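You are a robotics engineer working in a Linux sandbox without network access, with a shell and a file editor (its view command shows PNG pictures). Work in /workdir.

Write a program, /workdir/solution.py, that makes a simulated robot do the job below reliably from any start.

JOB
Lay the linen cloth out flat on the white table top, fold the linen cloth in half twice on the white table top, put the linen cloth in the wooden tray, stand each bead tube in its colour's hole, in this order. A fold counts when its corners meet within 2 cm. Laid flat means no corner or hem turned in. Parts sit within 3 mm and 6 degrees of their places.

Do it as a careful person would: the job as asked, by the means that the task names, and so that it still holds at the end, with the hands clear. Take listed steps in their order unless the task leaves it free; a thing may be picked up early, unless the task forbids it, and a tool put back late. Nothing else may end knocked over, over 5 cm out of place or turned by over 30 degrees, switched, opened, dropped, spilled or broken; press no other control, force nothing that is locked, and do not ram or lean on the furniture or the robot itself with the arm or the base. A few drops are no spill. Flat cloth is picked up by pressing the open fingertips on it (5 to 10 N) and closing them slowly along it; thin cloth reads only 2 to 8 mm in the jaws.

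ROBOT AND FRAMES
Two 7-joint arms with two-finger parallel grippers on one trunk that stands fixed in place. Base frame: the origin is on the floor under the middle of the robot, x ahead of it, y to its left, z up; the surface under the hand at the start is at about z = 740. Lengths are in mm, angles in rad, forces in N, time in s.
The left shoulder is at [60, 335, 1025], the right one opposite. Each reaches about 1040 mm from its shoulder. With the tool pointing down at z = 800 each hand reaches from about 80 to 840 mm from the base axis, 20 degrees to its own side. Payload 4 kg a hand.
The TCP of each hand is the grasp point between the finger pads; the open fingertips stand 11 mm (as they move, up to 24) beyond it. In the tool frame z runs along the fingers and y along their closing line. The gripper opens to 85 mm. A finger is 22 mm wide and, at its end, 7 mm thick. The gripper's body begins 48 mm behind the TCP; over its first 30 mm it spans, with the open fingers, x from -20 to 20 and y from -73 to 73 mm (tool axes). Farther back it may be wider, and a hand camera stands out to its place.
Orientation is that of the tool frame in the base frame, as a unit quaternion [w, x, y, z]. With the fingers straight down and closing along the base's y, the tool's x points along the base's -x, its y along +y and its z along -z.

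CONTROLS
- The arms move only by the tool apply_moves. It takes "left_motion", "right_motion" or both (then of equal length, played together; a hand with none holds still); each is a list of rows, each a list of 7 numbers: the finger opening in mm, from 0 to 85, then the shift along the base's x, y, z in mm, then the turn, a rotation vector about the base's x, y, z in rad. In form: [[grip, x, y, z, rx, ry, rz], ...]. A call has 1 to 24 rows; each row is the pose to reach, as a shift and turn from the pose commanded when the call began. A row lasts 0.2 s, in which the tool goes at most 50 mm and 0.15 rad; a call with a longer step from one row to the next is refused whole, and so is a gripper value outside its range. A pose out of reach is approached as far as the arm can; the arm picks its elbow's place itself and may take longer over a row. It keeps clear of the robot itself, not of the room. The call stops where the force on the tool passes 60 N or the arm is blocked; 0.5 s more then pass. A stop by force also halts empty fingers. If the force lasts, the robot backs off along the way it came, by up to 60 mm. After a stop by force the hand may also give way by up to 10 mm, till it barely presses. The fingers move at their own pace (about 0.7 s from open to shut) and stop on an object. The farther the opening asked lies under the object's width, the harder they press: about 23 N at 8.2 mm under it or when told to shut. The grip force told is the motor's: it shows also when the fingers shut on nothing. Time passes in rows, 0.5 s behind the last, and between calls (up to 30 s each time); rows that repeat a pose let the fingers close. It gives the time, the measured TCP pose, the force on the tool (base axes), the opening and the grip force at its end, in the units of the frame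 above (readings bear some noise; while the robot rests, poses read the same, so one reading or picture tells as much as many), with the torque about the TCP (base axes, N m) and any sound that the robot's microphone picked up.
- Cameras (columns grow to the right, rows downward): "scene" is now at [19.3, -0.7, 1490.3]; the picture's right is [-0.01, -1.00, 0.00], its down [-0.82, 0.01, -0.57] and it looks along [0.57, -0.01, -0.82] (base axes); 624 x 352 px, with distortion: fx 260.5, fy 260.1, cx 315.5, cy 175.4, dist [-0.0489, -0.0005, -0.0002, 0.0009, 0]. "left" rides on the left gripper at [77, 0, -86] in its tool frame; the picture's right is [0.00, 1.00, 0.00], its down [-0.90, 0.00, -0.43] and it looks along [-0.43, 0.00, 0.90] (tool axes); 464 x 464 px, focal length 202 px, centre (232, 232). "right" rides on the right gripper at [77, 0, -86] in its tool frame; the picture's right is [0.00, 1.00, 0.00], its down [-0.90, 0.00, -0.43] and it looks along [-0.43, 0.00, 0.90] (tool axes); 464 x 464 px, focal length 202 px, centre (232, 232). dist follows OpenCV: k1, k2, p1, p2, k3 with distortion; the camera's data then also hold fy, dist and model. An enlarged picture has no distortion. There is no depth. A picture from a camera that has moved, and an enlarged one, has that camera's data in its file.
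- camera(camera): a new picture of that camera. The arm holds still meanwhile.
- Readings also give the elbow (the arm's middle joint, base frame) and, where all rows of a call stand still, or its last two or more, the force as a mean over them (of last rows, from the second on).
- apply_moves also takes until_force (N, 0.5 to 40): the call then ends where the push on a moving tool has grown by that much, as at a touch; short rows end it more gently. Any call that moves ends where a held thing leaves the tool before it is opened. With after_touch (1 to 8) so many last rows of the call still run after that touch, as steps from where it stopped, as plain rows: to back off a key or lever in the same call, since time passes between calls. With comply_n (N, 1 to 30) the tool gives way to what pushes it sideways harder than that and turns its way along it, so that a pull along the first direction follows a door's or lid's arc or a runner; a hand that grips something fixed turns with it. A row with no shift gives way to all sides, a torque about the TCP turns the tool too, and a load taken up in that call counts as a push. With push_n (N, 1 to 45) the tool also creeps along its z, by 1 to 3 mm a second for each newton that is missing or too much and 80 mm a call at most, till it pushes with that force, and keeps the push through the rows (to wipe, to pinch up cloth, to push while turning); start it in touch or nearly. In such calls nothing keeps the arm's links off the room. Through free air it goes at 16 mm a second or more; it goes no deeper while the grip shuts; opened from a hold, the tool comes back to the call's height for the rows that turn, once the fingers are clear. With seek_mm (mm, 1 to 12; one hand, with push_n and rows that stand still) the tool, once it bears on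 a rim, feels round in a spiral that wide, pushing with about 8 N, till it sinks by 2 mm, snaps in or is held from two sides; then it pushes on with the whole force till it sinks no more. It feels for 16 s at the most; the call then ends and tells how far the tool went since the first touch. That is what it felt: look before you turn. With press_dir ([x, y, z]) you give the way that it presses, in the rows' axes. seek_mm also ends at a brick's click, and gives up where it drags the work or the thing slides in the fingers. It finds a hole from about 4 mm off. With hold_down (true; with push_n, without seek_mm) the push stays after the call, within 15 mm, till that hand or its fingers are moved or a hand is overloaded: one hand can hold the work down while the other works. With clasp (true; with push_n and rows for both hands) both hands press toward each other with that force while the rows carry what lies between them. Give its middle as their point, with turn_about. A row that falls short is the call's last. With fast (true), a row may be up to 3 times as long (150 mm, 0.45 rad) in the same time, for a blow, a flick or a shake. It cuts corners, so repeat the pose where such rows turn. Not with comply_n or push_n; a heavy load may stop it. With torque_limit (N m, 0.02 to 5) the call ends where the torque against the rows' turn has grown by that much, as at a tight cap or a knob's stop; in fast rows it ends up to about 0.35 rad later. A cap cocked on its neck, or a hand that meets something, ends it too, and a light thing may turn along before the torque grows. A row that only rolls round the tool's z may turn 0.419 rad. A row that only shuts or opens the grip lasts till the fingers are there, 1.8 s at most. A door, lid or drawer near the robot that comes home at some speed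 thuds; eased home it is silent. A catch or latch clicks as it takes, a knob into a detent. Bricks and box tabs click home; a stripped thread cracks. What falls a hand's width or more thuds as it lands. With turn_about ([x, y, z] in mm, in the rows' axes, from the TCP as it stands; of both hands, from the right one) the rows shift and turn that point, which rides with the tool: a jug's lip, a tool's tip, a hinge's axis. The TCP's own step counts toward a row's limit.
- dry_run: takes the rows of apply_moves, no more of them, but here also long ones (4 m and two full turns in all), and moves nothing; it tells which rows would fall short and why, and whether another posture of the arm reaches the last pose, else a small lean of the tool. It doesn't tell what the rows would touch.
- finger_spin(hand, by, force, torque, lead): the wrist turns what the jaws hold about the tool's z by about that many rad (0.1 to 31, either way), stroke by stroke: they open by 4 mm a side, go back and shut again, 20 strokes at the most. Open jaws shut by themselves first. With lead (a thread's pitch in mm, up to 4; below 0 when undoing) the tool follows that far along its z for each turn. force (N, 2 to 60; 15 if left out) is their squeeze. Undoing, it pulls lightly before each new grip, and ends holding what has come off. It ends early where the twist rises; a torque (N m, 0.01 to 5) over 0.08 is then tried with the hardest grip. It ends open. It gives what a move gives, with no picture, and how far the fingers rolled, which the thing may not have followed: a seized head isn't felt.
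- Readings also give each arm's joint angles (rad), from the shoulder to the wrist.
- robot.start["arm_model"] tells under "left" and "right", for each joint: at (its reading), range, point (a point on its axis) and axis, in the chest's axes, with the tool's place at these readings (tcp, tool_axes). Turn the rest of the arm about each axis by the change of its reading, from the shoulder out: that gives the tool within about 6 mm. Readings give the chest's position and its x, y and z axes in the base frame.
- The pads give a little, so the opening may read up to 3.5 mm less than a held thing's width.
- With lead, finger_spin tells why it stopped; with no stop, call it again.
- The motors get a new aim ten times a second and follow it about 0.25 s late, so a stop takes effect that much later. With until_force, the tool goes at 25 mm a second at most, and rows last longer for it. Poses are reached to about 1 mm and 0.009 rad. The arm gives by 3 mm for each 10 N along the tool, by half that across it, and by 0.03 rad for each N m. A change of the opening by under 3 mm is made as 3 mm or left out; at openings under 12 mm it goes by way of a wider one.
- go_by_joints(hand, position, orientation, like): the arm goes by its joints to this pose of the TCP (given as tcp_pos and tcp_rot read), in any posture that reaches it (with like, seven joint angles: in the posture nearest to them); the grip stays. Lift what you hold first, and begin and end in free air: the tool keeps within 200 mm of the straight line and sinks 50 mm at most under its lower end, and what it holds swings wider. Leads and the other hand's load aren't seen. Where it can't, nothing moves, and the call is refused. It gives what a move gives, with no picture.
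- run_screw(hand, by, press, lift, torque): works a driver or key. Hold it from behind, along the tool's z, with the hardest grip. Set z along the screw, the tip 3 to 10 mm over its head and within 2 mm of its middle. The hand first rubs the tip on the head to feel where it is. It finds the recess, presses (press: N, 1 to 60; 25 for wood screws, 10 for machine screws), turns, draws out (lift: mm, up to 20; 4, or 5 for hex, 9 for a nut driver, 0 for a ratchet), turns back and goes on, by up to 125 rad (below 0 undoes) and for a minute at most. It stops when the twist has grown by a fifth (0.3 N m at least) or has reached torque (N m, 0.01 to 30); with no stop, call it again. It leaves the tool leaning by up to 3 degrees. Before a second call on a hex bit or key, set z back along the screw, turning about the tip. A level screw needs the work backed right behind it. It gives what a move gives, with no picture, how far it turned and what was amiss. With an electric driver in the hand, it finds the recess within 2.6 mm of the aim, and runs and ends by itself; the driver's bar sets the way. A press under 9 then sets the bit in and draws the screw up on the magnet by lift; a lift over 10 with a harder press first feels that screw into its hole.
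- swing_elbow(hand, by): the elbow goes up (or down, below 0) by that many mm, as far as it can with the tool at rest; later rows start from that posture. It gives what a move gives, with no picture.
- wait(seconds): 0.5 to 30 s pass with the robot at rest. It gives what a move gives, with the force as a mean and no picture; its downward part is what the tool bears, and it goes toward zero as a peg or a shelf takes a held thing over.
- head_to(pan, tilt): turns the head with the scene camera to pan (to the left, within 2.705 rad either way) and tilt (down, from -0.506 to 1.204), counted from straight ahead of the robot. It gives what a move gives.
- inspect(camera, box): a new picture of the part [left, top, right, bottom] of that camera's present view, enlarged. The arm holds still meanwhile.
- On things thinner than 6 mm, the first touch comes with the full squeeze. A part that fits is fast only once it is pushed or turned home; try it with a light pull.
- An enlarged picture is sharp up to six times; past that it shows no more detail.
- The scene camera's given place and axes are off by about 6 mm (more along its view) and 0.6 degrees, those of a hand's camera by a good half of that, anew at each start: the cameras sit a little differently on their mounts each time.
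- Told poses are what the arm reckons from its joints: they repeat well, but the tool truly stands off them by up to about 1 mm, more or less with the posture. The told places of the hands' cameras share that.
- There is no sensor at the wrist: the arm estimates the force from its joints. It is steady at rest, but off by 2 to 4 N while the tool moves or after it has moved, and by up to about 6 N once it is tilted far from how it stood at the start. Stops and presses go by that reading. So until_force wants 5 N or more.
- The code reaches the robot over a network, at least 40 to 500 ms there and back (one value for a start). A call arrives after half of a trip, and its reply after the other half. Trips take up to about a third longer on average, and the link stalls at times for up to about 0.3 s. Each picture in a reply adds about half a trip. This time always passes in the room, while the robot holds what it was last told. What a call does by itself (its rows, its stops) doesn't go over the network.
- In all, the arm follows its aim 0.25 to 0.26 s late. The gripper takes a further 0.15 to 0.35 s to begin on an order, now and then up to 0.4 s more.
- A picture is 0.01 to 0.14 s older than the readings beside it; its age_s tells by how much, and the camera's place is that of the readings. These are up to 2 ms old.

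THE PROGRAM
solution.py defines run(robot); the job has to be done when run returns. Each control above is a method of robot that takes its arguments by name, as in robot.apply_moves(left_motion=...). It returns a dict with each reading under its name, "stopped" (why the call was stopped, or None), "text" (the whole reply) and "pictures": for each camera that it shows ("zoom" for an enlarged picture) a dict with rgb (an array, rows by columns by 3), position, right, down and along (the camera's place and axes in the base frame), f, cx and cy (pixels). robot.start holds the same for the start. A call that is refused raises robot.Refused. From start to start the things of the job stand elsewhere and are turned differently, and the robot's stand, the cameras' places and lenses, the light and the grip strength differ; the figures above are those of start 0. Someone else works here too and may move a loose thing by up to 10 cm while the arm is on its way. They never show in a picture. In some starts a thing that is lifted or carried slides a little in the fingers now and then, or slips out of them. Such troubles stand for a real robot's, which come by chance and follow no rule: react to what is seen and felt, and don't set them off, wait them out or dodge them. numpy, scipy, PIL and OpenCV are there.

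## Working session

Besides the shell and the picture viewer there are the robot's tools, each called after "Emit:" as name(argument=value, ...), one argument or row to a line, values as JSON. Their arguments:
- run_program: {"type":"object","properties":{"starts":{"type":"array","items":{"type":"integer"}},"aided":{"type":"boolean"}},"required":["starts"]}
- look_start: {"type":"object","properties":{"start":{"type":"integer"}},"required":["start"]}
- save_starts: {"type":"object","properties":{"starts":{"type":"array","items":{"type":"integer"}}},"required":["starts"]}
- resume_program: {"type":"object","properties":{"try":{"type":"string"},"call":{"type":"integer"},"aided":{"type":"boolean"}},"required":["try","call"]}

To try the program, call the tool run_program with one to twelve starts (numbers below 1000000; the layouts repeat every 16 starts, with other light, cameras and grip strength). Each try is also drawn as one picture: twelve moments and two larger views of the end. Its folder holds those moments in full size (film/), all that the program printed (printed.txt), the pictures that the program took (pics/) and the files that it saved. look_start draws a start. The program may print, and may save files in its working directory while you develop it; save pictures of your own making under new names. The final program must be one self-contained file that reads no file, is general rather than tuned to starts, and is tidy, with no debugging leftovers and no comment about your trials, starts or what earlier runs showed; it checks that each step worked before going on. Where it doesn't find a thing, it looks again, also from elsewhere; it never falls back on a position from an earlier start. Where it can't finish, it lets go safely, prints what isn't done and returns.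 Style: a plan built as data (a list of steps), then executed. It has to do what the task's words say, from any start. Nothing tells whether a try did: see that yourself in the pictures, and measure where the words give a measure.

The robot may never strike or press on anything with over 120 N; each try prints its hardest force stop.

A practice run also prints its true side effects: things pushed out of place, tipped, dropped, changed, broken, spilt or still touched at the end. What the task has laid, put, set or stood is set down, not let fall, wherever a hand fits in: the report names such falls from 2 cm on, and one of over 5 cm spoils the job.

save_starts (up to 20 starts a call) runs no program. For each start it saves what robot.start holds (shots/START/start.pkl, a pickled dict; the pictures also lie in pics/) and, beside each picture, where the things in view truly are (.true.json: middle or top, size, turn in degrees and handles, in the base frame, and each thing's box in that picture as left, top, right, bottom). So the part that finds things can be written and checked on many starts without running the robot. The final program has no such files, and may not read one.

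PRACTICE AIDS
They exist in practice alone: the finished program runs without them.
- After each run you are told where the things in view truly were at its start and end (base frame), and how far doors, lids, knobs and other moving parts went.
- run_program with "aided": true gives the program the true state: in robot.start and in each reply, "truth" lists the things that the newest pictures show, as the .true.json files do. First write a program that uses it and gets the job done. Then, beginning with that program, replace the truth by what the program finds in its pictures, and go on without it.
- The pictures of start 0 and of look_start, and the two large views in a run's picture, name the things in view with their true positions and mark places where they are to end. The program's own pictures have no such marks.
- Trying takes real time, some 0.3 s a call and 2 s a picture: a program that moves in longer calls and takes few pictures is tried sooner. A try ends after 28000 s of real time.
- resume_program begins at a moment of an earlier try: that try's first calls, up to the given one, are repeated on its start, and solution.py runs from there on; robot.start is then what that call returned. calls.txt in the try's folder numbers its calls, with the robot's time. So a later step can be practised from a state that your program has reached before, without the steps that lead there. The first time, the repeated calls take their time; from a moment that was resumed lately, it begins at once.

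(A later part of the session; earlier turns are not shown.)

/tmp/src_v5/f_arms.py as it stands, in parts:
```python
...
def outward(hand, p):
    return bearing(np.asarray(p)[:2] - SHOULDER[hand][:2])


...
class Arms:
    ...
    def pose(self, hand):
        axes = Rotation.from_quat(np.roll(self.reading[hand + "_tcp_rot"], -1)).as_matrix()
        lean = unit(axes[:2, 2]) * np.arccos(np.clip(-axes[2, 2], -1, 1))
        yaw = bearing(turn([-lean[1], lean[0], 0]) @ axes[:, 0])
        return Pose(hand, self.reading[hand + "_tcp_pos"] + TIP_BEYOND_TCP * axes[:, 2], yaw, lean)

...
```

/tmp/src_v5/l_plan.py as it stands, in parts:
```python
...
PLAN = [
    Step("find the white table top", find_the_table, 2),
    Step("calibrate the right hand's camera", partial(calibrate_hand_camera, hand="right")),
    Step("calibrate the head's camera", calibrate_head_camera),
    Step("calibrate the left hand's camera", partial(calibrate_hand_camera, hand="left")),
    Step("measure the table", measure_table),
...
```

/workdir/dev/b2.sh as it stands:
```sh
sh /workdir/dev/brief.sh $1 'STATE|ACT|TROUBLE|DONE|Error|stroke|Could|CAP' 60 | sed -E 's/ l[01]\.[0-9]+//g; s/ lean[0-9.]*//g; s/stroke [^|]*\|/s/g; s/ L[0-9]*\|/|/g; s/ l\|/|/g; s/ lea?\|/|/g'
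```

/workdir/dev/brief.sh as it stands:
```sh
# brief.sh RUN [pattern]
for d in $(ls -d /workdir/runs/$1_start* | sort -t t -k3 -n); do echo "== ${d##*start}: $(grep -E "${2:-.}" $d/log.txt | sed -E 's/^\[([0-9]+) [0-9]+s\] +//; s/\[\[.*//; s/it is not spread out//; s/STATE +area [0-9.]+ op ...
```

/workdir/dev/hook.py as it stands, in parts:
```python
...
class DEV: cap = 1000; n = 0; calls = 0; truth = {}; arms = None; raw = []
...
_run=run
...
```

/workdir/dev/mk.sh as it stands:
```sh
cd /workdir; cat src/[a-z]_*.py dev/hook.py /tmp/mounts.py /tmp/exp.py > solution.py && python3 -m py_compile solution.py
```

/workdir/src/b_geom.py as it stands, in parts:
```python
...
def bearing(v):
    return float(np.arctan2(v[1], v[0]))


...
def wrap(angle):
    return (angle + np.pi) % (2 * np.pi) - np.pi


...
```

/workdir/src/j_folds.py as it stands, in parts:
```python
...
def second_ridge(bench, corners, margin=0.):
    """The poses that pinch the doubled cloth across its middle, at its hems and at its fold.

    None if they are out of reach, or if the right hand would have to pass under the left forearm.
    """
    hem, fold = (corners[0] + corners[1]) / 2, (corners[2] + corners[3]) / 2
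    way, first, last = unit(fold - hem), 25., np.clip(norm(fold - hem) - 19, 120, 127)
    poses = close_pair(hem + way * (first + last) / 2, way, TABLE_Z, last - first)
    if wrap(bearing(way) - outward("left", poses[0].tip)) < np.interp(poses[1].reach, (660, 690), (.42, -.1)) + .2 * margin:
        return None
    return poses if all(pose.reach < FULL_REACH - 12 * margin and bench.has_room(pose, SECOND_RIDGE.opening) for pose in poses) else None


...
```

```bash
cd /workdir; python3 - <<'E'
p='src/j_folds.py'; s=open(p).read()
s=s.replace('''    if wrap(bearing(way) - outward("left", poses[0].tip)) < np.interp(poses[1].reach, (660, 690), (.42, -.1)) + .2 * margin:''',
'''    least = np.interp(np.mean([pose.reach for pose in poses]), (650, 680), (.42, -.1)) + .2 * margin
    if wrap(bearing(way) - outward("left", poses[0].tip)) < least:''')
s=s.replace("None if they are out of reach, or if the right hand would have to pass under the left forearm.","None if they are out of reach, or if the right hand would stand under the left forearm; stretched arms lie flatter.")
open(p,'w').write(s)
E
python3 dev/plan_test.py 2>&1 | grep -E "turn|free" | cut -c1-50 | tr '\n' ' '
cat > /tmp/exp.py <<'E'
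def exp(robot):
    DEV.cap=720; del PLAN[9:13]; _run(robot)
E
sh dev/mk.sh
```

```text
  turn 0.78 [170. 130.] [160. 160.] 0 free 360.0 lane 170.0 None True ['0.27 tw0.87',    turn 0.39 [159. 130.] [160. 130.] 1 free 318.0 lane 159.0 None True ['0.00 tw-1.55',   turn 0.91 [154. 130.] [160. 160.] 2 free 308.0 lane 154.0 None True ['0.30 tw0.76',    turn 0.39 [146. 130.] [160. 130.] 3 free 292.0 lane 146.0 None True ['0.00 tw-1.48',   turn 0.39 [153. 130.] [160. 130.] 4 free 306.0 lane 153.0 None True ['0.00 tw-1.56',   turn 0.78 [161. 130.] [160. 160.] 5 free 322.0 lane 161.0 None True ['0.30 tw0.86',    turn 0.39 [170. 130.] [180. 130.] 6 free 360.0 lane 170.0 None True ['0.00 tw-1.53',   turn 0.52 [149. 130.] [160. 180.] 7 free 298.0 lane 149.0 None True ['0.00 tw-1.57',   turn 0.91 [145. 130.] [150. 160.] 8 free 290.0 lane 145.0 None True ['0.00 tw-1.67',   turn 0.52 [163. 130.] [160. 140.] 9 free 326.0 lane 163.0 None True ['0.00 tw-1.55',   turn 0.39 [150. 130.] [160. 130.] 10 free 300.0 lane 150.0 None True ['0.00 tw-1.57'   turn 0.26 [170. 130.] [170. 120.] 11 free 350.0 lane 170.0 None True ['0.00 tw-1.42' 12 free 354.0 lane 170.0 None True ['0.00 tw-1.32'   turn 0.78 [170. 130.] [190. 160.] 13 free 360.0 lane 170.0 None True ['0.24 tw0.78', 14 free 306.0 lane 153.0 None True ['0.00 tw-1.35'   turn 0.91 [146. 130.] [150. 160.] 15 free 292.0 lane 146.0 None True ['0.00 tw-1.67' 
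```

Emit:
run_program(
  starts=[32,33,34,35,36,37,38,40,41,44,45,47],
  aided=true,
)

```text
start 32: the program ran to its end; ended at 426 s after 169 calls; force stops 0; side effects: none; picture: runs/062_start32/film.png
truly, at the start (base frame, mm): linen cloth middle [776.0, 144.0, 757.0], its own corners [[784.0, 238.0, 745.0], [760.0, 166.0, 742.0], [674.0, 103.0, 766.0], [895.0, 91.0, 741.0]], 34% lying open; white table top top [704.0, -35.0, 740.0], turned -135.0 degrees; wooden tray top [579.0, -111.0, 745.0], turned 63.0 degrees; wooden tray middle [556.0, -100.0, 754.0], turned 63.0 degrees; bead tube middle [415.0, 43.0, 768.0], turned 97.0 degrees; bead tube middle [368.0, -21.0, 768.0], turned 110.0 degrees; bead tube middle [479.0, -244.0, 768.0], turned -166.0 degrees; bead tube middle [319.0, -70.0, 768.0], turned -160.0 degrees
truly, at the end (base frame, mm): linen cloth middle [584.0, -96.0, 749.0], its own corners [[562.0, -6.0, 764.0], [557.0, -29.0, 764.0], [558.0, -4.0, 746.0], [560.0, -5.0, 746.0]], 26% lying open; white table top top [704.0, -35.0, 740.0], turned -135.0 degrees; wooden tray top [579.0, -111.0, 745.0], turned 63.0 degrees; wooden tray middle [556.0, -100.0, 754.0], turned 63.0 degrees; bead tube middle [415.0, 43.0, 768.0], turned 97.0 degrees; bead tube middle [368.0, -21.0, 768.0], turned 110.0 degrees; bead tube middle [479.0, -244.0, 768.0], turned -166.0 degrees; bead tube middle [319.0, -70.0, 768.0], turned -160.0 degrees

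start 33: the program ran to its end; ended at 377 s after 148 calls; force stops 0; side effects: none; picture: runs/062_start33/film.png
truly, at the start (base frame, mm): linen cloth middle [546.0, 195.0, 757.0], its own corners [[469.0, 286.0, 776.0], [521.0, 196.0, 741.0], [511.0, 145.0, 741.0], [631.0, 279.0, 741.0]], 31% lying open; white table top top [672.0, 23.0, 740.0], turned -90.0 degrees; wooden tray top [472.0, -67.0, 745.0], turned -164.0 degrees; wooden tray middle [479.0, -91.0, 754.0], turned -164.0 degrees; bead tube middle [706.0, -60.0, 768.0], turned 85.0 degrees; bead tube middle [492.0, -275.0, 768.0], turned 18.0 degrees; bead tube middle [686.0, -180.0, 768.0], turned 179.0 degrees; bead tube middle [652.0, 47.0, 768.0], turned -178.0 degrees
truly, at the end (base frame, mm): linen cloth middle [465.0, -66.0, 749.0], its own corners [[440.0, -153.0, 755.0], [404.0, -141.0, 746.0], [403.0, -141.0, 760.0], [393.0, -105.0, 751.0]], 29% lying open; white table top top [672.0, 23.0, 740.0], turned -90.0 degrees; wooden tray top [472.0, -67.0, 745.0], turned -164.0 degrees; wooden tray middle [479.0, -91.0, 754.0], turned -164.0 degrees; bead tube middle [706.0, -60.0, 768.0], turned 85.0 degrees; bead tube middle [492.0, -275.0, 768.0], turned 18.0 degrees; bead tube middle [686.0, -180.0, 768.0], turned 179.0 degrees; bead tube middle [635.0, -32.0, 768.0], turned 177.0 degrees; cone holder middle [513.0, 468.0, 774.0], turned -90.0 degrees; tension disc middle [511.0, 548.0, 762.0], turned -90.0 degrees; tension disc middle [577.0, 468.0, 762.0], turned -90.0 degrees; guide arm middle [604.0, 548.0, 765.0], turned -90.0 degrees; spooler parts board middle [605.0, 508.0, 757.0], turned -90.0 degrees; tension weight middle [629.0, 468.0, 759.0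], turned -90.0 degrees; guide mast middle [695.0, 548.0, 835.0], turned -90.0 degrees; violet cord cone middle [693.0, 468.0, 813.0], turned -90.0 degrees

start 34: the program ran to its end; ended at 721 s after 292 calls; force stops 0; side effects: kit cloth is still touched; picture: runs/062_start34/film.png
truly, at the start (base frame, mm): linen cloth middle [778.0, 224.0, 760.0], its own corners [[786.0, 315.0, 766.0], [762.0, 252.0, 742.0], [696.0, 223.0, 741.0], [881.0, 178.0, 741.0]], 27% lying open; white table top top [704.0, 36.0, 740.0], turned -135.0 degrees; wooden tray top [524.0, 110.0, 745.0], turned -128.0 degrees; wooden tray middle [544.0, 94.0, 754.0], turned -128.0 degrees; bead tube middle [562.0, -163.0, 768.0], turned 13.0 degrees; bead tube middle [432.0, -120.0, 768.0], turned -120.0 degrees; bead tube middle [692.0, -201.0, 768.0], turned -168.0 degrees; bead tube middle [744.0, -130.0, 768.0], turned 69.0 degrees
truly, at the end (base frame, mm): linen cloth middle [569.0, 436.0, 981.0], its own corners [[662.0, 475.0, 886.0], [645.0, 487.0, 1048.0], [504.0, 328.0, 1025.0], [503.0, 363.0, 855.0]], 14% lying open; white table top top [704.0, 36.0, 740.0], turned -135.0 degrees; wooden tray top [518.0, 96.0, 745.0], turned -131.0 degrees; wooden tray middle [537.0, 80.0, 754.0], turned -131.0 degrees; bead tube middle [432.0, -120.0, 768.0], turned -120.0 degrees; cone holder middle [906.0, 463.0, 774.0], turned -135.0 degrees; tension disc middle [951.0, 418.0, 762.0], turned -135.0 degrees; tension disc middle [961.0, 521.0, 762.0], turned -135.0 degrees
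truly, parts that move: door turns from 0 (shut) to 100 (open) degrees: 0 at the start, 0 to 0 on the way, 0 at the end

start 35: the program ran to its end; ended at 724 s after 311 calls; force stops 0; side effects: none; picture: runs/062_start35/film.png
truly, at the start (base frame, mm): linen cloth middle [661.0, 131.0, 759.0], its own corners [[594.0, 188.0, 759.0], [635.0, 125.0, 741.0], [608.0, 78.0, 741.0], [745.0, 173.0, 741.0]], 23% lying open; white table top top [723.0, -27.0, 740.0], turned -90.0 degrees; wooden tray top [730.0, -102.0, 745.0], turned 121.0 degrees; wooden tray middle [708.0, -115.0, 754.0], turned 121.0 degrees; bead tube middle [702.0, -290.0, 768.0], turned 14.0 degrees; bead tube middle [521.0, -319.0, 768.0], turned 145.0 degrees; bead tube middle [752.0, -297.0, 768.0], turned 27.0 degrees; bead tube middle [510.0, -212.0, 768.0], turned 26.0 degrees; cone holder middle [563.0, 418.0, 774.0], turned -90.0 degrees
truly, at the end (base frame, mm): linen cloth middle [620.0, 191.0, 743.0], its own corners [[732.0, 39.0, 743.0], [465.0, 86.0, 742.0], [519.0, 347.0, 745.0], [754.0, 281.0, 741.0]], 89% lying open; white table top top [723.0, -27.0, 740.0], turned -90.0 degrees; wooden tray top [730.0, -102.0, 745.0], turned 121.0 degrees; wooden tray middle [708.0, -115.0, 754.0], turned 121.0 degrees; bead tube middle [702.0, -290.0, 768.0], turned 14.0 degrees; bead tube middle [521.0, -319.0, 768.0], turned 145.0 degrees; bead tube middle [752.0, -297.0, 768.0], turned 27.0 degrees; bead tube middle [510.0, -212.0, 768.0], turned 26.0 degrees; tension disc middle [561.0, 498.0, 762.0], turned -90.0 degrees; cone holder middle [563.0, 418.0, 774.0], turned -90.0 degrees; tension disc middle [627.0, 418.0, 762.0], turned -90.0 degrees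; guide arm middle [654.0, 498.0, 765.0], turned -90.0 degrees; spooler parts board middle [655.0, 458.0, 757.0], turned -90.0 degrees; tension weight middle [679.0, 418.0, 759.0], turned -90.0 degrees

start 36: the program ran to its end; ended at 723 s after 259 calls; force stops 0; side effects: none; picture: runs/062_start36/film.png
truly, at the start (base frame, mm): linen cloth middle [567.0, 162.0, 760.0], its own corners [[488.0, 203.0, 762.0], [552.0, 154.0, 741.0], [514.0, 107.0, 741.0], [656.0, 209.0, 741.0]], 23% lying open; white table top top [672.0, 23.0, 740.0], turned -90.0 degrees; wooden tray top [670.0, -54.0, 745.0], turned 165.0 degrees; wooden tray middle [663.0, -78.0, 754.0], turned 165.0 degrees; bead tube middle [460.0, -34.0, 768.0], turned -60.0 degrees; bead tube middle [493.0, -203.0, 768.0], turned -27.0 degrees; bead tube middle [737.0, -282.0, 768.0], turned -27.0 degrees; bead tube middle [562.0, -262.0, 768.0], turned 70.0 degrees
truly, at the end (base frame, mm): linen cloth middle [483.0, 195.0, 742.0], its own corners [[370.0, 299.0, 741.0], [477.0, 43.0, 741.0], [482.0, 54.0, 761.0], [370.0, 296.0, 743.0]], 52% lying open; wooden tray middle [663.0, -78.0, 754.0], turned 165.0 degrees; bead tube middle [460.0, -34.0, 768.0], turned -60.0 degrees; bead tube middle [493.0, -203.0, 768.0], turned -27.0 degrees; bead tube middle [562.0, -262.0, 768.0], turned 70.0 degrees; cone holder middle [513.0, 468.0, 774.0], turned -90.0 degrees; tension disc middle [577.0, 468.0, 762.0], turned -90.0 degrees; tension weight middle [629.0, 468.0, 759.0], turned -90.0 degrees; violet cord cone middle [693.0, 468.0, 813.0], turned -90.0 degrees; spooler parts board middle [605.0, 508.0, 757.0], turned -90.0 degrees; tension disc middle [511.0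, 548.0, 762.0], turned -90.0 degrees; guide arm middle [604.0, 548.0, 765.0], turned -90.0 degrees; guide mast middle [695.0, 548.0, 835.0], turned -90.0 degrees

start 37: the program ran to its end; ended at 721 s after 287 calls; force stops 0; side effects: none; picture: runs/062_start37/film.png
truly, at the start (base frame, mm): linen cloth middle [796.0, 151.0, 758.0], its own corners [[816.0, 271.0, 760.0], [774.0, 167.0, 742.0], [711.0, 126.0, 741.0], [886.0, 130.0, 741.0]], 26% lying open; white table top top [704.0, -35.0, 740.0], turned -135.0 degrees; wooden tray top [706.0, -141.0, 745.0], turned 50.0 degrees; wooden tray middle [687.0, -125.0, 754.0], turned 50.0 degrees; bead tube middle [440.0, 8.0, 768.0], turned 75.0 degrees; bead tube middle [355.0, -72.0, 768.0], turned 60.0 degrees; bead tube middle [391.0, 33.0, 768.0], turned 27.0 degrees; bead tube middle [482.0, -46.0, 768.0], turned -118.0 degrees
truly, at the end (base frame, mm): linen cloth middle [764.0, 185.0, 743.0], its own corners [[743.0, -3.0, 744.0], [895.0, 195.0, 741.0], [795.0, 370.0, 747.0], [585.0, 204.0, 753.0]], 90% lying open; white table top top [704.0, -35.0, 740.0], turned -135.0 degrees; wooden tray top [705.0, -145.0, 745.0], turned 50.0 degrees; wooden tray middle [686.0, -129.0, 754.0], turned 50.0 degrees; bead tube middle [440.0, 8.0, 768.0], turned 75.0 degrees; bead tube middle [355.0, -72.0, 768.0], turned 60.0 degrees; bead tube middle [391.0, 33.0, 768.0], turned 27.0 degrees; bead tube middle [482.0, -46.0, 768.0], turned -118.0 degrees

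start 38: the program ran to its end; ended at 722 s after 290 calls; force stops 0; side effects: kit cloth is still touched; picture: runs/062_start38/film.png
truly, at the start (base frame, mm): linen cloth middle [598.0, 176.0, 760.0], its own corners [[524.0, 236.0, 767.0], [574.0, 170.0, 743.0], [555.0, 97.0, 741.0], [676.0, 229.0, 741.0]], 23% lying open; white table top top [722.0, 23.0, 740.0], turned -90.0 degrees; wooden tray top [685.0, -103.0, 745.0], turned -87.0 degrees; wooden tray middle [710.0, -102.0, 754.0], turned -87.0 degrees; bead tube middle [778.0, -258.0, 768.0], turned -147.0 degrees; bead tube middle [500.0, -199.0, 768.0], turned 26.0 degrees; bead tube middle [712.0, -270.0, 768.0], turned -119.0 degrees; bead tube middle [520.0, -245.0, 768.0], turned 97.0 degrees
truly, at the end (base frame, mm): linen cloth middle [545.0, 200.0, 743.0], its own corners [[563.0, 59.0, 744.0], [421.0, 271.0, 741.0], [419.0, 273.0, 743.0], [554.0, 65.0, 742.0]], 48% lying open; wooden tray middle [710.0, -102.0, 754.0], turned -87.0 degrees; bead tube middle [500.0, -199.0, 768.0], turned 26.0 degrees; bead tube middle [520.0, -245.0, 768.0], turned 97.0 degrees; tension disc middle [627.0, 468.0, 762.0], turned -90.0 degrees; cone holder middle [563.0, 468.0, 774.0], turned -90.0 degrees; tension weight middle [679.0, 468.0, 759.0], turned -90.0 degrees; violet cord cone middle [743.0, 468.0, 813.0], turned -90.0 degrees; spooler parts board middle [655.0, 508.0, 757.0], turned -90.0 degrees; tension disc middle [561.0, 548.0, 762.0], turned -90.0 degrees; guide arm middle [654.0, 548.0, 765.0], turned -90.0 degrees; guide mast middle [745.0, 548.0, 835.0], turned -90.0 degrees

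start 40: the program ran to its end; ended at 588 s after 212 calls; force stops 0; side effects: none; picture: runs/062_start40/film.png
truly, at the start (base frame, mm): linen cloth middle [585.0, 263.0, 759.0], its own corners [[524.0, 332.0, 750.0], [550.0, 265.0, 742.0], [529.0, 218.0, 743.0], [678.0, 304.0, 741.0]], 27% lying open; white table top top [723.0, 73.0, 740.0], turned -90.0 degrees; wooden tray top [590.0, -43.0, 745.0], turned -23.0 degrees; wooden tray middle [600.0, -20.0, 754.0], turned -23.0 degrees; bead tube middle [571.0, -241.0, 768.0], turned 160.0 degrees; bead tube middle [497.0, -204.0, 768.0], turned -141.0 degrees; bead tube middle [716.0, -208.0, 768.0], turned -159.0 degrees; bead tube middle [428.0, -192.0, 768.0], turned 74.0 degrees; cone holder middle [563.0, 518.0, 774.0], turned -90.0 degrees; tension disc middle [627.0, 518.0, 762.0], turned -90.0 degrees
truly, at the end (base frame, mm): linen cloth middle [579.0, -39.0, 751.0], its own corners [[499.0, -80.0, 748.0], [518.0, -83.0, 755.0], [488.0, -57.0, 768.0], [494.0, -53.0, 763.0]], 27% lying open; white table top top [723.0, 73.0, 740.0], turned -90.0 degrees; wooden tray top [590.0, -43.0, 745.0], turned -23.0 degrees; wooden tray middle [600.0, -20.0, 754.0], turned -23.0 degrees; bead tube middle [571.0, -241.0, 768.0], turned 160.0 degrees; bead tube middle [497.0, -204.0, 768.0], turned -141.0 degrees; bead tube middle [716.0, -208.0, 768.0], turned -159.0 degrees; bead tube middle [428.0, -192.0, 768.0], turned 74.0 degrees; cone holder middle [563.0, 518.0, 774.0], turned -90.0 degrees; tension disc middle [561.0, 598.0, 762.0], turned -90.0 degrees; tension disc middle [627.0, 518.0, 762.0], turned -90.0 degrees; guide arm middle [654.0, 598.0, 765.0], turned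 -90.0 degrees; spooler parts board middle [655.0, 558.0, 757.0], turned -90.0 degrees; tension weight middle [679.0, 518.0, 759.0], turned -90.0 degrees

start 41: the program ran to its end; ended at 520 s after 212 calls; force stops 0; side effects: none; picture: runs/062_start41/film.png
truly, at the start (base frame, mm): linen cloth middle [646.0, 210.0, 759.0], its own corners [[570.0, 267.0, 770.0], [619.0, 205.0, 743.0], [597.0, 145.0, 741.0], [725.0, 242.0, 741.0]], 24% lying open; white table top top [772.0, 23.0, 740.0], turned -90.0 degrees; wooden tray top [619.0, -59.0, 745.0], turned -88.0 degrees; wooden tray middle [644.0, -59.0, 754.0], turned -88.0 degrees; bead tube middle [613.0, -240.0, 768.0], turned -176.0 degrees; bead tube middle [538.0, -281.0, 768.0], turned 158.0 degrees; bead tube middle [722.0, -238.0, 768.0], turned 44.0 degrees; bead tube middle [526.0, -231.0, 768.0], turned -52.0 degrees; cone holder middle [613.0, 468.0, 774.0], turned -90.0 degrees; tension disc middle [677.0, 468.0, 762.0], turned -90.0 degrees; tension weight middle [729.0, 468.0, 759.0], turned -90.0 degrees; violet cord cone middle [793.0, 468.0, 813.0], turned -90.0 degrees; tension disc middle [611.0, 548.0, 762.0], turned -90.0 degrees
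truly, at the end (base frame, mm): linen cloth middle [603.0, -60.0, 749.0], its own corners [[534.0, -122.0, 746.0], [534.0, -120.0, 760.0], [541.0, -113.0, 771.0], [559.0, -132.0, 751.0]], 26% lying open; white table top top [772.0, 23.0, 740.0], turned -90.0 degrees; wooden tray top [619.0, -59.0, 745.0], turned -88.0 degrees; wooden tray middle [644.0, -59.0, 754.0], turned -88.0 degrees; bead tube middle [613.0, -240.0, 768.0], turned -176.0 degrees; bead tube middle [538.0, -281.0, 768.0], turned 158.0 degrees; bead tube middle [722.0, -238.0, 768.0], turned 44.0 degrees; bead tube middle [526.0, -231.0, 768.0], turned -52.0 degrees; cone holder middle [613.0, 468.0, 774.0], turned -90.0 degrees; tension disc middle [611.0, 548.0, 762.0], turned -90.0 degrees; tension disc middle [677.0, 468.0, 762.0], turned -90.0 degrees

start 44: the program ran to its end; ended at 630 s after 254 calls; force stops 0; side effects: none; picture: runs/062_start44/film.png
truly, at the start (base frame, mm): linen cloth middle [606.0, 96.0, 757.0], its own corners [[546.0, 201.0, 741.0], [580.0, 91.0, 741.0], [572.0, 19.0, 741.0], [670.0, 156.0, 741.0]], 28% lying open; white table top top [673.0, -77.0, 740.0], turned -90.0 degrees; wooden tray top [502.0, -189.0, 745.0], turned -87.0 degrees; wooden tray middle [527.0, -188.0, 754.0], turned -87.0 degrees; bead tube middle [482.0, -351.0, 768.0], turned -8.0 degrees; bead tube middle [419.0, -380.0, 768.0], turned 35.0 degrees; bead tube middle [584.0, -345.0, 768.0], turned -92.0 degrees; bead tube middle [655.0, -383.0, 768.0], turned -34.0 degrees
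truly, at the end (base frame, mm): linen cloth middle [501.0, -190.0, 750.0], its own corners [[431.0, -246.0, 759.0], [438.0, -251.0, 746.0], [451.0, -261.0, 757.0], [446.0, -237.0, 747.0]], 26% lying open; white table top top [673.0, -77.0, 740.0], turned -90.0 degrees; wooden tray top [502.0, -189.0, 745.0], turned -87.0 degrees; wooden tray middle [527.0, -188.0, 754.0], turned -87.0 degrees; bead tube middle [482.0, -351.0, 768.0], turned -8.0 degrees; bead tube middle [419.0, -380.0, 768.0], turned 35.0 degrees; bead tube middle [584.0, -345.0, 768.0], turned -92.0 degrees; bead tube middle [655.0, -383.0, 768.0], turned -34.0 degrees; tension disc middle [511.0, 448.0, 762.0], turned -90.0 degrees; cone holder middle [513.0, 368.0, 774.0], turned -90.0 degrees; tension disc middle [577.0, 368.0, 762.0], turned -90.0 degrees; guide arm middle [604.0, 448.0, 765.0], turned -90.0 degrees; spooler parts board middle [605.0, 408.0, 757.0], turned -90.0 degrees; spooler bed middle [570.0, 663.0, 780.0], turned -90.0 degrees; tension weight middle [629.0, 368.0, 759.0], turned -90.0 degrees; guide mast middle [695.0, 448.0, 835.0], turned -90.0 degrees

start 45: the program ran to its end; ended at 728 s after 286 calls; force stops 0; side effects: none; picture: runs/062_start45/film.png
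truly, at the start (base frame, mm): linen cloth middle [705.0, 270.0, 759.0], its own corners [[651.0, 339.0, 750.0], [668.0, 269.0, 743.0], [636.0, 232.0, 741.0], [800.0, 291.0, 741.0]], 24% lying open; white table top top [704.0, 36.0, 740.0], turned -135.0 degrees; wooden tray top [435.0, 55.0, 745.0], turned -52.0 degrees; wooden tray middle [455.0, 70.0, 754.0], turned -52.0 degrees; bead tube middle [355.0, -55.0, 768.0], turned 62.0 degrees; bead tube middle [680.0, 91.0, 768.0], turned 96.0 degrees; bead tube middle [544.0, -165.0, 768.0], turned -112.0 degrees; bead tube middle [597.0, -134.0, 768.0], turned -138.0 degrees
truly, at the end (base frame, mm): linen cloth middle [698.0, 314.0, 745.0], its own corners [[515.0, 286.0, 741.0], [702.0, 198.0, 743.0], [875.0, 335.0, 741.0], [676.0, 469.0, 763.0]], 83% lying open; white table top top [704.0, 36.0, 740.0], turned -135.0 degrees; wooden tray top [435.0, 55.0, 745.0], turned -52.0 degrees; wooden tray middle [455.0, 70.0, 754.0], turned -52.0 degrees; bead tube middle [355.0, -55.0, 768.0], turned 62.0 degrees; bead tube middle [638.0, 24.0, 768.0], turned 94.0 degrees; bead tube middle [544.0, -165.0, 768.0], turned -112.0 degrees; bead tube middle [597.0, -134.0, 768.0], turned -138.0 degrees; cone holder middle [906.0, 463.0, 774.0], turned -135.0 degrees; tension disc middle [951.0, 418.0, 762.0], turned -135.0 degrees; tension weight middle [988.0, 381.0, 759.0], turned -135.0 degrees; spooler parts board middle [999.0, 426.0, 757.0], turned -135.0 degrees; guide arm middle [1027.0, 455.0, 765.0], turned -135.0 degrees; violet cord cone middle [1033.0, 336.0, 813.0], turned -135.0 degrees; guide mast middle [1091.0, 391.0, 835.0], turned -135.0 degrees
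truly, parts that move: door turns from 0 (shut) to 100 (open) degrees: 0 at the start, 0 to 0 on the way, 0 at the end

start 47: the program ran to its end; ended at 720 s after 294 calls; force stops 1, the hardest at 60 N; side effects: none; picture: runs/062_start47/film.png
truly, at the start (base frame, mm): linen cloth middle [643.0, 272.0, 758.0], its own corners [[610.0, 366.0, 744.0], [607.0, 282.0, 740.0], [595.0, 244.0, 746.0], [739.0, 332.0, 741.0]], 28% lying open; white table top top [722.0, 73.0, 740.0], turned -90.0 degrees; wooden tray top [625.0, 13.0, 745.0], turned 167.0 degrees; wooden tray middle [620.0, -12.0, 754.0], turned 167.0 degrees; bead tube middle [477.0, -177.0, 768.0], turned -67.0 degrees; bead tube middle [558.0, -198.0, 768.0], turned -11.0 degrees; bead tube middle [660.0, -238.0, 768.0], turned -35.0 degrees; bead tube middle [511.0, -239.0, 768.0], turned -113.0 degrees
truly, at the end (base frame, mm): linen cloth middle [634.0, 264.0, 746.0], its own corners [[567.0, 263.0, 741.0], [508.0, 173.0, 746.0], [719.0, 126.0, 741.0], [703.0, 375.0, 741.0]], 61% lying open; white table top top [722.0, 73.0, 740.0], turned -90.0 degrees; wooden tray top [625.0, 13.0, 745.0], turned 167.0 degrees; wooden tray middle [620.0, -12.0, 754.0], turned 167.0 degrees; bead tube middle [477.0, -177.0, 768.0], turned -67.0 degrees; bead tube middle [558.0, -198.0, 768.0], turned -11.0 degrees; bead tube middle [660.0, -238.0, 768.0], turned -35.0 degrees; bead tube middle [511.0, -239.0, 768.0], turned -113.0 degrees; cone holder middle [563.0, 518.0, 774.0], turned -90.0 degrees; violet cord cone middle [743.0, 518.0, 813.0], turned -90.0 degrees; tension disc middle [627.0, 518.0, 762.0], turned -90.0 degrees; tension weight middle [679.0,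 518.0, 759.0], turned -90.0 degrees; spooler parts board middle [655.0, 558.0, 757.0], turned -90.0 degrees; tension disc middle [561.0, 598.0, 762.0], turned -90.0 degrees; guide mast middle [745.0, 598.0, 835.0], turned -90.0 degrees
```

```bash
cd /workdir; sh dev/b2.sh 062 | cut -c1-1500
```

```text
== 32: -> 0.34  |away l c3@1 a89 r c2@6 a72|-> 0.34  |away l c0@2 a93 r c3@2 a71|-> 0.78  |away l c0@0 a83 r c3@1 a68|-> 0.88  |ssCould not lay the cloth flat: the left hand fell short of it|-> 0.95 FLAT |ss-> 0.96 FLAT |-> 0.49  |-> 0.5  |-> 0.27  |-> 0.26  |
== 33: -> 0.31  |-> 0.31  |away l c0@2 a60 r c3@1 a92|-> 0.67  |away l c3@2 a91 r c2@2 a87|-> 0.92  |ss-> 0.97 FLAT |-> 0.51  |-> 0.51  |-> 0.27  |-> 0.29  |
== 34: -> 0.27  |away l c3@1 a95 r c2@25 a123|TROUBLE the pinch came up empty|-> 0.27  |away l c0@9 a142 r c3@2 a83|-> 0.5  |away l c0@44 a70 r c3@1 a51|-> 0.48  |toward l c0@0 a91 r c2@25 a86|-> 0.51  |away l c3@1 a87 r c2@12 a64|-> 0.67  |away l c2@11 a42 r c1@33 a85|-> 0.63  |away l c2@11 a63 r c1@40 a49|-> 0.69  |toward l c2@11 a58 r c3@2 a84|-> 0.72  |kite l c0@2 a101|-> 0.35  |away l c1@16 a120 r c0@4 a18|-> 0.28  |away l c2@53 a174 r c0@2 a60|-> 0.35  |away l c2@38 a92 r c0@27 a152|TROUBLE the corner is not where it was|-> 0.35  |kite l c2@22 a100|TROUBLE the pinch came up empty|-> 0.36  |away l c2@32 a129 r c0@59 a133|-> 0.49  |toward l c2@3 a89 r c1@9 a108|-> 0.73  |away l c0@2 a81 r c1@31 a85|-> 0.72  |away l c1@31 a74 r c2@26 a87|CAP|
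== 35: -> 0.23  |away l c0@10 a33 r c3@87 a138|TROUBLE what was held has left the fingers|-> 0.31  |away l c0@6 a75 r c2@29 a104|-> 0.44  |toward l c0@1 a91 r c3@1 a91|-> 0.48  |away l c0@59 a146 r c2@3 a85|-> 0.39  |toward l c3@2 a70 r c2@4 a44|-> 0.86  |sss-> 0.95  |ss-> 0.96 FLAT |-> 0.51  |-> 0.51  |sCould not fold the cloth in half again: the ridge did not ru|-> 0.44  |Could not fold the cloth in half again: the fold is not trim|-> 0.44  |away l c0@126 a92 r c2@1 a92|-> 0.41  |away l c0@14 a78 r c2@90 a92|-> 0.45  |toward l c3@2 a92 r c2@1 a79|-> 0.58  |away l c0@0 a91 r c1@115 a97|-> 0.55  |away l c3@1 a84 r c0@1 a97|-> 0.8  |toward l c2@2 a75 r c1@1 a93|-> 0.9  |away l c3@2 a102 r c0@1 a83|CAP|
== 36: -> 0.23  |kite l c2@3 a82|-> 0.29  |away l c2@5 a62 r c0@39 a140|-> 0.75  |toward l c1@4 a93 r c0@2 a90|-> 0.85  |toward l c1@3 a90 r c0@2 a95|-> 0.82  |toward l c1@2 a78 r c0@1 a94|-> 0.82  |toward l c1@1 a76 r c0@1 a88|-> 0.8  |toward l c1@2 a87 r c0@1 a87|-> 0.84  |away l c3@37 a133 r c0@2 a86|-> 0.89  |away l c0@2 a84 r c1@3 a101|-> 0.92  |away l c3@3 a100 r c0@1 a91|TROUBLE the pinch came up empty|-> 0.84  |ss-> 0.9  |ss-> 0.97 a corner is turned in |ss-> 0.98 FLAT |-> 0.51  |-> 0.52  |CAP|
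== 37: -> 0.26  |toward l c0@2 a66 r c2@2 a91|TROUBLE a move was stopped: stopped in row 1 (left hand): th|-> 0.26  |away l c0@4 a75 r c3@27 a42|-> 0.64  |toward l c0@4 a88 r c1@1 a90|-> 0.82  |away l c0@1 a83 r c3@56 a91|-> 0.89  |toward l c1@1 a94 r c2@2 a92|-> 0.85  |toward l c1@0 a95 r c2@3 a46|-> 0.85  |toward l c1@1 a98 r c2@2 a47|-> 0.84  |toward l c1@1 a94 r c2@3 a46|-> 0.8  |away l c0@2 a55 r c3@10 a125|-> 0.85  |away l c1@26 a98 r c0@2 a90|TROUBLE what was held has left the fingers|-> 0.35  |kite l c0@10 a133|-> 0.3  |away l c1@48 a116 r c0@2 a37|-> 0.52  |toward l c2@1 a90 r c3@0 a81|-> 0.8  |away l c1@25 a91 r c0@4 a96|-> 0.9  |away l c0@0 a87 r c3@2 a93|TROUBLE the left hand fell short of its aim|CAP|
== 38: -> 0.23  |toward l c3@34 a87 r c0@7 a116|-> 0.41  |away l c2@1 a86 r c0@36 a102|-> 0.64  |away l c3@3 a89 r c2@2 a92|-> 0.85  |toward l c0@1 a87 r c1@4 a98|-> 0.92  |ss-> 0.94  |ss-> 0.98 FLAT |-> 0.5  |-> 0.51  |sCould not fold the cloth in half again: the ridge did not ru|-> 0.43  |Could not fold the cloth in half again: the fold is not trim|-> 0.43  |away l c3@130 a92 r c1@1 a85|-> 0.32  |toward l c0@1 a93 r c1@2 a45|-> 0.41  |away l c0@2 a87 r c3@51 a95|-> 0.78  |away l c1@0 a82 r c0@2 a99|-> 0.88  |ss-> 0.96 FLAT |-> 0.51  |-> 0.51  |-> 0.52  |CAP|
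== 40: -> 0.27  |away l c3@65 a98 r c2@3 a87|-> 0.52  |away l c2@5 a47 r c1@49 a104|-> 0.64  |toward l c2@10 a38 r c3@3 a96|-> 0.74  |away l c0@1 a91 r c3@3 a94|-> 0.93  |ss-> 0.97 FLAT |ss-> 0.96 FLAT |-> 0.52  |-> 0.51  |sCould not fold the cloth in half again: the ridge did not ru|-> 0.47  |s-> 0.51  |-> 0.27  |-> 0.27  |
== 41: -> 0.24  |away l c3@33 a74 r c2@1 a81|-> 0.56  |away l c3@5 a94 r c2@7 a34|-> 0.63  |away l c2@4 a19 r c1@68 a91|-> 0.64  |away l c2@7 a39 r c1@52 a106|-> 0.7  |toward l c3@1 a86 r c0@2 a93|-> 0.89  |toward l c3@1 a82 r c0@0 a95|-> 0.93  |ss-> 0.97 a corner is turned in |ss-> 0.97 FLAT |-> 0.51  |-> 0.5  |-> 0.26  |-> 0.26  |
== 44: -> 0.28  |toward l c0@1 a88 r c2@2 a90|-> 0.38  |away l c3@51 a80 r c2@0 a62|-> 0.61  |toward l c0@2 a93 r c1@15 a75|-> 0.86  |away l c0@1 a103 r c3@1 a88|-> 0.92  |toward l c1@2 a89 r c2@2 a81|-> 0.94  |away l c1@0 a85 r c0@5 a88|-> 0.93  |away l c2@0 a92 r c1@2 a82|-> 0.97 a corner is turned in |away l c1@4 a83 r c0@2 a91|-> 0.93  |ss-> 0.97 FLAT |-> 0.53  |-> 0.51  |Could not fold the cloth in half again: what was held has|-> 0.47  |s-> 0.51  |-> 0.27  |-> 0.26  |
== 45: -> 0.24  |-> 0.24  |away l c3@26 a63 r c2@1 a90|-> 0.56  |away l c3@1 a90 r c2@3 a87|-> 0.4  |away l c3@2 a94 r c2@1 a81|-> 0.69  |away l c2@2 a91 r c1@1 a91|-> 0.93  |ss-> 0.95  |ss-> 0.98 FLAT |-> 0.49  |-> 0.51  |-> 0.26  |Could not fold the cloth in half again: the fold is not trim|-> 0.26  |away l c2@116 a91 r c0@121 a84|-> 0.27  |away l c2@84 a114 r c0@1 a93|-> 0.3  |toward l c2@2 a91 r c0@1 a73|-> 0.37  |toward l c2@3 a75 r c0@4 a35|-> 0.39  |toward l c2@13 a83 r c0@1 a42|-> 0.42  |toward l c3@1 a91 r c0@1 a74|-> 0.83  |toward l c3@7 a70 r c0@2 a75|CAP|
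== 47: -> 0.28  |away l c3@1 a90 r c2@79 a89|-> 0.68  |toward l c3@1 a94 r c0@2 a90|TROUBLE the pinch came up empty|-> 0.68  |away l c0@1 a88 r c3@2 a74|-> 0.94  |ss-> 0.98 FLAT |-> 0.49  |-> 0.51  |-> 0.27  |Could not fold the cloth in half again: the fold is not trim|-> 0.27  |away l c3@134 a100 r c1@117 a85|-> 0.23  |toward l c0@1 a96 r c1@104 a78|TROUBLE a move was stopped: stopped in row 11 (left hand): t|-> 0.21  |toward l c3@85 a88 r c1@98 a73|-> 0.2  |kite l c1@2 a157|-> 0.25  |away l c1@6 a98 r c2@2 a89|-> 0.27  |away l c1@5 a53 r c3@47 a138|-> 0.28  |toward l c1@2 a76 r c2@3 a53|-> 0.35  |away l c1@5 a86 r c3@25 a93|-> 0.42  |away l c3@25 a106 r c2@3 a38|-> 0.61  |away l c2@11 a77 r c1@12 a136|CAP|
```

```bash
cd /workdir; for s in 32 33 34 36 38 40 41 44 47; do echo == $s; grep -E "STEP (fold|put)|tent|frame|in tray|Could not|turn [0-9]|aloft|dry|STOPPED|SHORT" runs/062_start$s/log.txt | sed -E 's/ fill / f/; s/STEP //; s/ +/ /g' | cut -c1-170; done
```

```text
== 32
[95 225s] SHORT ['right hand out of reach, approached as far as the arm can: row 4 (row 4: the arm would meet the other arm; short by 25.0 mm and 0.017 rad)']
[95 225s] Could not lay the cloth flat: the left hand fell short of its aim.
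[113 267s] fold the cloth in half
[120 286s] tent [1.7, 2.0] seen [[106.0, 106.0], [102.0, 102.0]] true [ 105.6 -103. -102.2 102.9] [-132.3 -132.3 138.5 139.2]
[128 308s] frame [282.5 139.7 279.1 124.2] f1.00 split 0 {'10': 13, '32': 10}
[128 308s] fold the cloth in half again
[128 308s] frame [282.5 139.7 279.1 124.2] f1.00 split 0 {'10': 13, '32': 10}
[128 308s] turn 0.78 [171.7 115.4] [180. 150.]
[135 331s] frame [282.2 139.8 283.4 124.9] f1.00 split 0 {'10': 13, '32': 9}
[145 358s] tent [3.9, 3.1] seen [[88.0, 85.0]] true [-88.4 -69.9 81.2 85.8] [62.7 70.7 68.1 61.8]
[153 381s] frame [139.8 149.5 138.5 142.1] f0.97 split 0 {'10': 19, '20': 18, '21': 14, '30': 4, '31': 19, '32': 19}
[153 381s] put the cloth in the tray
[153 381s] frame [139.8 149.5 138.5 142.1] f0.97 split 0 {'10': 19, '20': 18, '21': 14, '30': 4, '31': 19, '32': 19}
[159 401s] aloft {'10': 34, '20': 19, '21': 41, '30': 10, '31': 35, '32': 9}
[168 421s] in tray -5.234978588669819 1.0581702381610227 [ -1. -16.7] {'10': 24, '20': 19, '21': 31, '30': 18, '31': 30, '32': 2} 771.0
== 33
[92 212s] fold the cloth in half
[99 230s] tent [2.0, 2.0] seen [[100.0, 102.0], [104.0, 100.0]] true [-101. -101.6 100.5 101. ] [-134.2 133.8 139. -134. ]
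[107 251s] frame [278.9 139. 284.6 138.9] f0.98 split 0 {'21': 11, '30': 7}
[107 251s] fold the cloth in half again
[107 251s] frame [278.9 139. 284.6 138.9] f0.98 split 0 {'21': 11, '30': 7}
[107 251s] turn 0.39 [163.7 113.8] [170. 130.]
[114 273s] frame [279.2 139.4 283.9 138.4] f0.98 split 0 {'21': 9, '30': 7}
[124 305s] tent [3.2, 3.2] seen [[88.0, 91.0]] true [-75.3 71. 91.7 -87.5] [82.5 72.4 66.7 70. ]
[132 328s] frame [152.2 147. 136.8 142.5] f0.96 split 0 {'10': 15, '20': 23, '21': 18, '30': 20, '31': 17, '32': 2}
[132 328s] put the cloth in the tray
[132 328s] frame [152.2 147. 136.8 142.5] f0.96 split 0 {'10': 15, '20': 23, '21': 18, '30': 20, '31': 17, '32': 2}
[139 354s] aloft {'10': 76, '20': 50, '21': 34, '30': 69, '31': 39, '32': 40}
[147 373s] in tray -3.3039763853914934 1.162182362817702 [-1.2 -9.1] {'10': 39, '20': 39, '21': 14, '30': 67, '31': 38, '32': 38} 776.0
== 34
[249 614s] dry right hand would fall short: row 3 (row 3: the arm would meet the other arm; short by 60.0 mm and 0.052 rad; another posture of the arm reaches the last po
== 36
[210 576s] dry left hand would fall short: row 3 (row 3: the arm would meet the other arm; short by 7.0 mm and 0.017 rad; another posture of the arm reaches the last pose
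[227 620s] dry left hand would fall short: row 2 (row 2: the arm would meet the other arm; short by 24.0 mm and 0.105 rad; another posture of the arm reaches the last pos
[235 642s] fold the cloth in half
[242 663s] tent [2.1, 2.1] seen [[98.0, 97.0], [100.0, 101.0]] true [ 96.2 99.2 -86.9 -100.3] [-138.6 132.1 127.4 -136.9]
[250 689s] frame [279.5 136. 283.8 136.1] f0.99 split 0 {'21': 24, '30': 3}
[250 689s] fold the cloth in half again
[250 689s] frame [279.5 136. 283.8 136.1] f0.99 split 0 {'21': 24, '30': 3}
[250 689s] turn 0.39 [155.5 113.9] [170. 130.]
[257 712s] frame [280.7 136.3 281.9 136.8] f0.99 split 0 {'21': 23, '30': 4}
== 38
[116 276s] dry left hand would fall short: row 3 (row 3: the arm would meet the other arm; short by 24.0 mm and 0.105 rad; another posture of the arm reaches the last pos
[124 295s] fold the cloth in half
[131 313s] tent [2.0, 2.0] seen [[94.0, 101.0], [101.0, 103.0]] true [-100.8 -100.3 102.2 95.3] [-136.5 137.9 132.1 -134.5]
[139 334s] frame [278. 138.2 282.6 138.3] f0.98 split 0 {'21': 4, '30': 5}
[139 334s] fold the cloth in half again
[139 334s] frame [278. 138.2 282.6 138.3] f0.98 split 0 {'21': 4, '30': 5}
[139 334s] turn 0.39 [169.9 114.8] [170. 130.]
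[146 356s] frame [279.2 138.9 282.6 138.3] f0.97 split 0 {'21': 5, '30': 4}
[156 386s] tent [3.6, 4.0] seen [[77.0, 88.0]] true [-75.2 85.7 86.1 -74.2] [69.8 64.5 63.6 64.9]
[163 397s] Could not fold the cloth in half again: the ridge did not run across the cloth's middle.
[165 405s] fold the cloth in half again
[168 410s] frame [238. 138.4 226.1 135.8] f0.99 split 0 {'21': 4, '30': 5}
[168 410s] Could not fold the cloth in half again: the fold is not trim.
[244 591s] dry left hand would fall short: row 3, 4 (row 3: the arm would meet the other arm; short by 14.0 mm and 0.105 rad; another posture of the arm reaches the last 
[256 621s] fold the cloth in half
[263 639s] tent [2.0, 2.0] seen [[102.0, 103.0], [94.0, 99.0]] true [ 96.8 101.9 -103.1 -97.2] [ 135.7 -130.3 -135. 131.4]
[271 661s] frame [279.3 136.3 280.6 137.2] f0.98 split 0 {'21': 4, '30': 12}
[271 661s] fold the cloth in half again
[271 661s] frame [279.3 136.3 280.6 137.2] f0.98 split 0 {'21': 4, '30': 12}
[271 661s] turn 0.39 [171. 113.6] [170. 130.]
[278 683s] frame [279.4 136.3 281. 136.3] f0.98 split 0 {'21': 3, '30': 12}
[279 683s] dry right hand would fall short: row 3 (row 3: the arm would meet the other arm; short by 13.0 mm and 0.017 rad; another posture of the arm reaches the last po
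[279 683s] turn 0.25 [172.7 124.7] [170. 140.]
[286 705s] frame [280.6 136.4 280. 136.2] f0.98 split 0 {'21': 4, '30': 12}
== 40
[126 336s] fold the cloth in half
[133 357s] tent [1.9, 1.9] seen [[104.0, 103.0], [105.0, 101.0]] true [ 103.9 -100.1 -101.4 101.6] [-134.4 -131.9 140.1 140.6]
[141 381s] frame [282. 138.1 280.4 137.1] f0.98 split 0 {'10': 9, '32': 1}
[141 381s] fold the cloth in half again
[141 381s] frame [282. 138.1 280.4 137.1] f0.98 split 0 {'10': 9, '32': 1}
[141 381s] turn 0.78 [150.3 112.4] [160. 170.]
[148 406s] frame [282.3 137.9 282.2 138.1] f0.98 split 0 {'10': 10, '32': 3}
[158 434s] tent [7.7, 3.1] seen [[83.0, 94.0]] true [-78.5 -70. 91.2 89.8] [82.7 84.1 68.8 67.4]
[165 446s] Could not fold the cloth in half again: the ridge did not run across the cloth's middle.
[167 456s] fold the cloth in half again
[170 461s] frame [253.3 137. 266.6 138.3] f0.98 split 0 {'10': 12, '32': 1}
[179 487s] frame [277.2 137.3 280.2 138. ] f0.97 split 0 {'10': 12, '32': 2}
[189 516s] tent [3.6, 3.6] seen [[74.0, 80.0]] true [-72.2 -69.6 79. 75.6] [73.3 68.6 66.2 65.2]
[197 542s] frame [149. 144.8 138.9 142.7] f0.97 split 0 {'10': 17, '20': 8, '21': 13, '30': 15, '31': 28, '32': 16}
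[197 542s] put the cloth in the tray
[197 542s] frame [149. 144.8 138.9 142.7] f0.97 split 0 {'10': 17, '20': 8, '21': 13, '30': 15, '31': 28, '32': 16}
[203 561s] aloft {'10': 28, '20': 39, '21': 62, '30': 39, '31': 55, '32': 19}
[211 583s] in tray -7.219311996365917 1.1273987439810467 [ 1. 13.4] {'10': 20, '20': 32, '21': 42, '30': 31, '31': 39, '32': 9} 776.0
== 41
[157 364s] fold the cloth in half
[164 383s] tent [2.0, 2.0] seen [[105.0, 106.0], [107.0, 104.0]] true [-104.8 97.4 102.7 -103.4] [ 133.3 129.3 -136.6 -134.8]
[172 404s] frame [276. 139. 281.1 138.1] f0.98 split 0 {'10': 5, '32': 3}
[172 404s] fold the cloth in half again
[172 404s] frame [276. 139. 281.1 138.1] f0.98 split 0 {'10': 5, '32': 3}
[172 404s] turn 0.00 [165. 111.5] [150. 170.]
[179 425s] frame [277.9 138. 282. 138.4] f0.97 split 0 {'10': 5, '32': 4}
[189 453s] tent [3.6, 4.0] seen [[76.0, 72.0]] true [ 71.9 70.9 -73.1 -71.1] [66.2 65.2 68.6 69.6]
[197 476s] frame [144.9 139.6 139.6 140.8] f0.97 split 0 {'10': 5, '20': 13, '21': 13, '30': 13, '31': 13, '32': 1}
[197 476s] put the cloth in the tray
[197 476s] frame [144.9 139.6 139.6 140.8] f0.97 split 0 {'10': 5, '20': 13, '21': 13, '30': 13, '31': 13, '32': 1}
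[203 496s] aloft {'10': 23, '20': 33, '21': 12, '30': 38, '31': 27, '32': 33}
[211 515s] in tray -4.220679390051956 1.060850466842751 [-16. 1.] {'10': 14, '20': 27, '21': 15, '30': 27, '31': 29, '32': 33} 771.0
== 44
[178 416s] fold the cloth in half
[185 434s] tent [2.2, 2.2] seen [[99.0, 103.0], [102.0, 102.0]] true [ 97. 99.9 -100.1 -98. ] [ 134.5 -136.5 -135.7 132.3]
[193 455s] frame [277.3 136.9 280. 137.9] f0.99 split 0 {'21': 5, '30': 6}
[193 455s] fold the cloth in half again
[193 455s] frame [277.3 136.9 280. 137.9] f0.99 split 0 {'21': 5, '30': 6}
[194 455s] dry left hand would fall short: row 4 (row 4: the arm would meet the other arm; short by 166.0 mm and 0.0 rad; another posture of the arm reaches the last pose
[194 455s] turn 0.25 [171.4 112.2] [170. 110.]
[201 474s] frame [277.6 137.1 281.2 138. ] f0.98 split 0 {'21': 5, '30': 6}
[206 489s] STOPPED stopped in row 2 (right hand): the held thing left the tool; the commanded pose is now the measured one
[206 489s] Could not fold the cloth in half again: what was held has left the fingers.
[207 496s] SHORT ['right hand out of reach, approached as far as the arm can: row 4 (row 4: the arm would meet the other arm; short by 10.0 mm and 0.0 rad)']
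[209 506s] fold the cloth in half again
[212 512s] frame [257.9 135.5 254.6 137.1] f0.99 split 0 {'21': 7, '30': 5}
[220 530s] frame [277.5 136.4 275.5 136.7] f0.99 split 0 {'21': 5, '30': 5}
[230 558s] tent [2.9, 3.6] seen [[74.0, 82.0]] true [ 80.4 -75.8 -76. 73.7] [67.8 68.4 69.4 66. ]
[238 581s] frame [143.4 148. 136.8 140.8] f0.97 split 0 {'10': 6, '20': 13, '21': 8, '30': 23, '31': 18, '32': 12}
[238 581s] put the cloth in the tray
[238 581s] frame [143.4 148. 136.8 140.8] f0.97 split 0 {'10': 6, '20': 13, '21': 8, '30': 23, '31': 18, '32': 12}
[245 606s] aloft {'10': 13, '20': 29, '21': 29, '30': 16, '31': 12, '32': 40}
[253 626s] in tray 5.424327189506954 1.0554108609055501 [-3.6 2.7] {'10': 16, '20': 25, '21': 20, '30': 21, '31': 16, '32': 26} 771.0
== 47
[94 209s] fold the cloth in half
[101 228s] tent [2.0, 2.0] seen [[103.0, 107.0], [97.0, 106.0]] true [ 100. -102.8 -97.8 103.2] [-138.6 -129.1 138.9 135.4]
[109 249s] frame [277.1 140.1 283.8 138.9] f0.97 split 0 {'10': 13, '32': 6}
[109 249s] fold the cloth in half again
[109 249s] frame [277.1 140.1 283.8 138.9] f0.97 split 0 {'10': 13, '32': 6}
[109 249s] turn 0.91 [150.4 113.8] [150. 160.]
[116 272s] frame [279.9 139.7 283.6 139.5] f0.98 split 0 {'10': 13, '32': 5}
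[126 298s] tent [2.3, 2.9] seen [[86.0, 88.0]] true [-89.7 -72.4 85. 86.8] [57.2 61.4 61.2 58.5]
[134 320s] frame [153. 147.9 133.5 141.6] f0.96 split 30 {'10': 32, '20': 10, '21': 25, '30': 6, '31': 30, '32': 6}
[134 320s] Could not fold the cloth in half again: the fold is not trim.
[163 384s] STOPPED stopped in row 11 (left hand): the arm was blocked; the commanded pose is now the measured one
```

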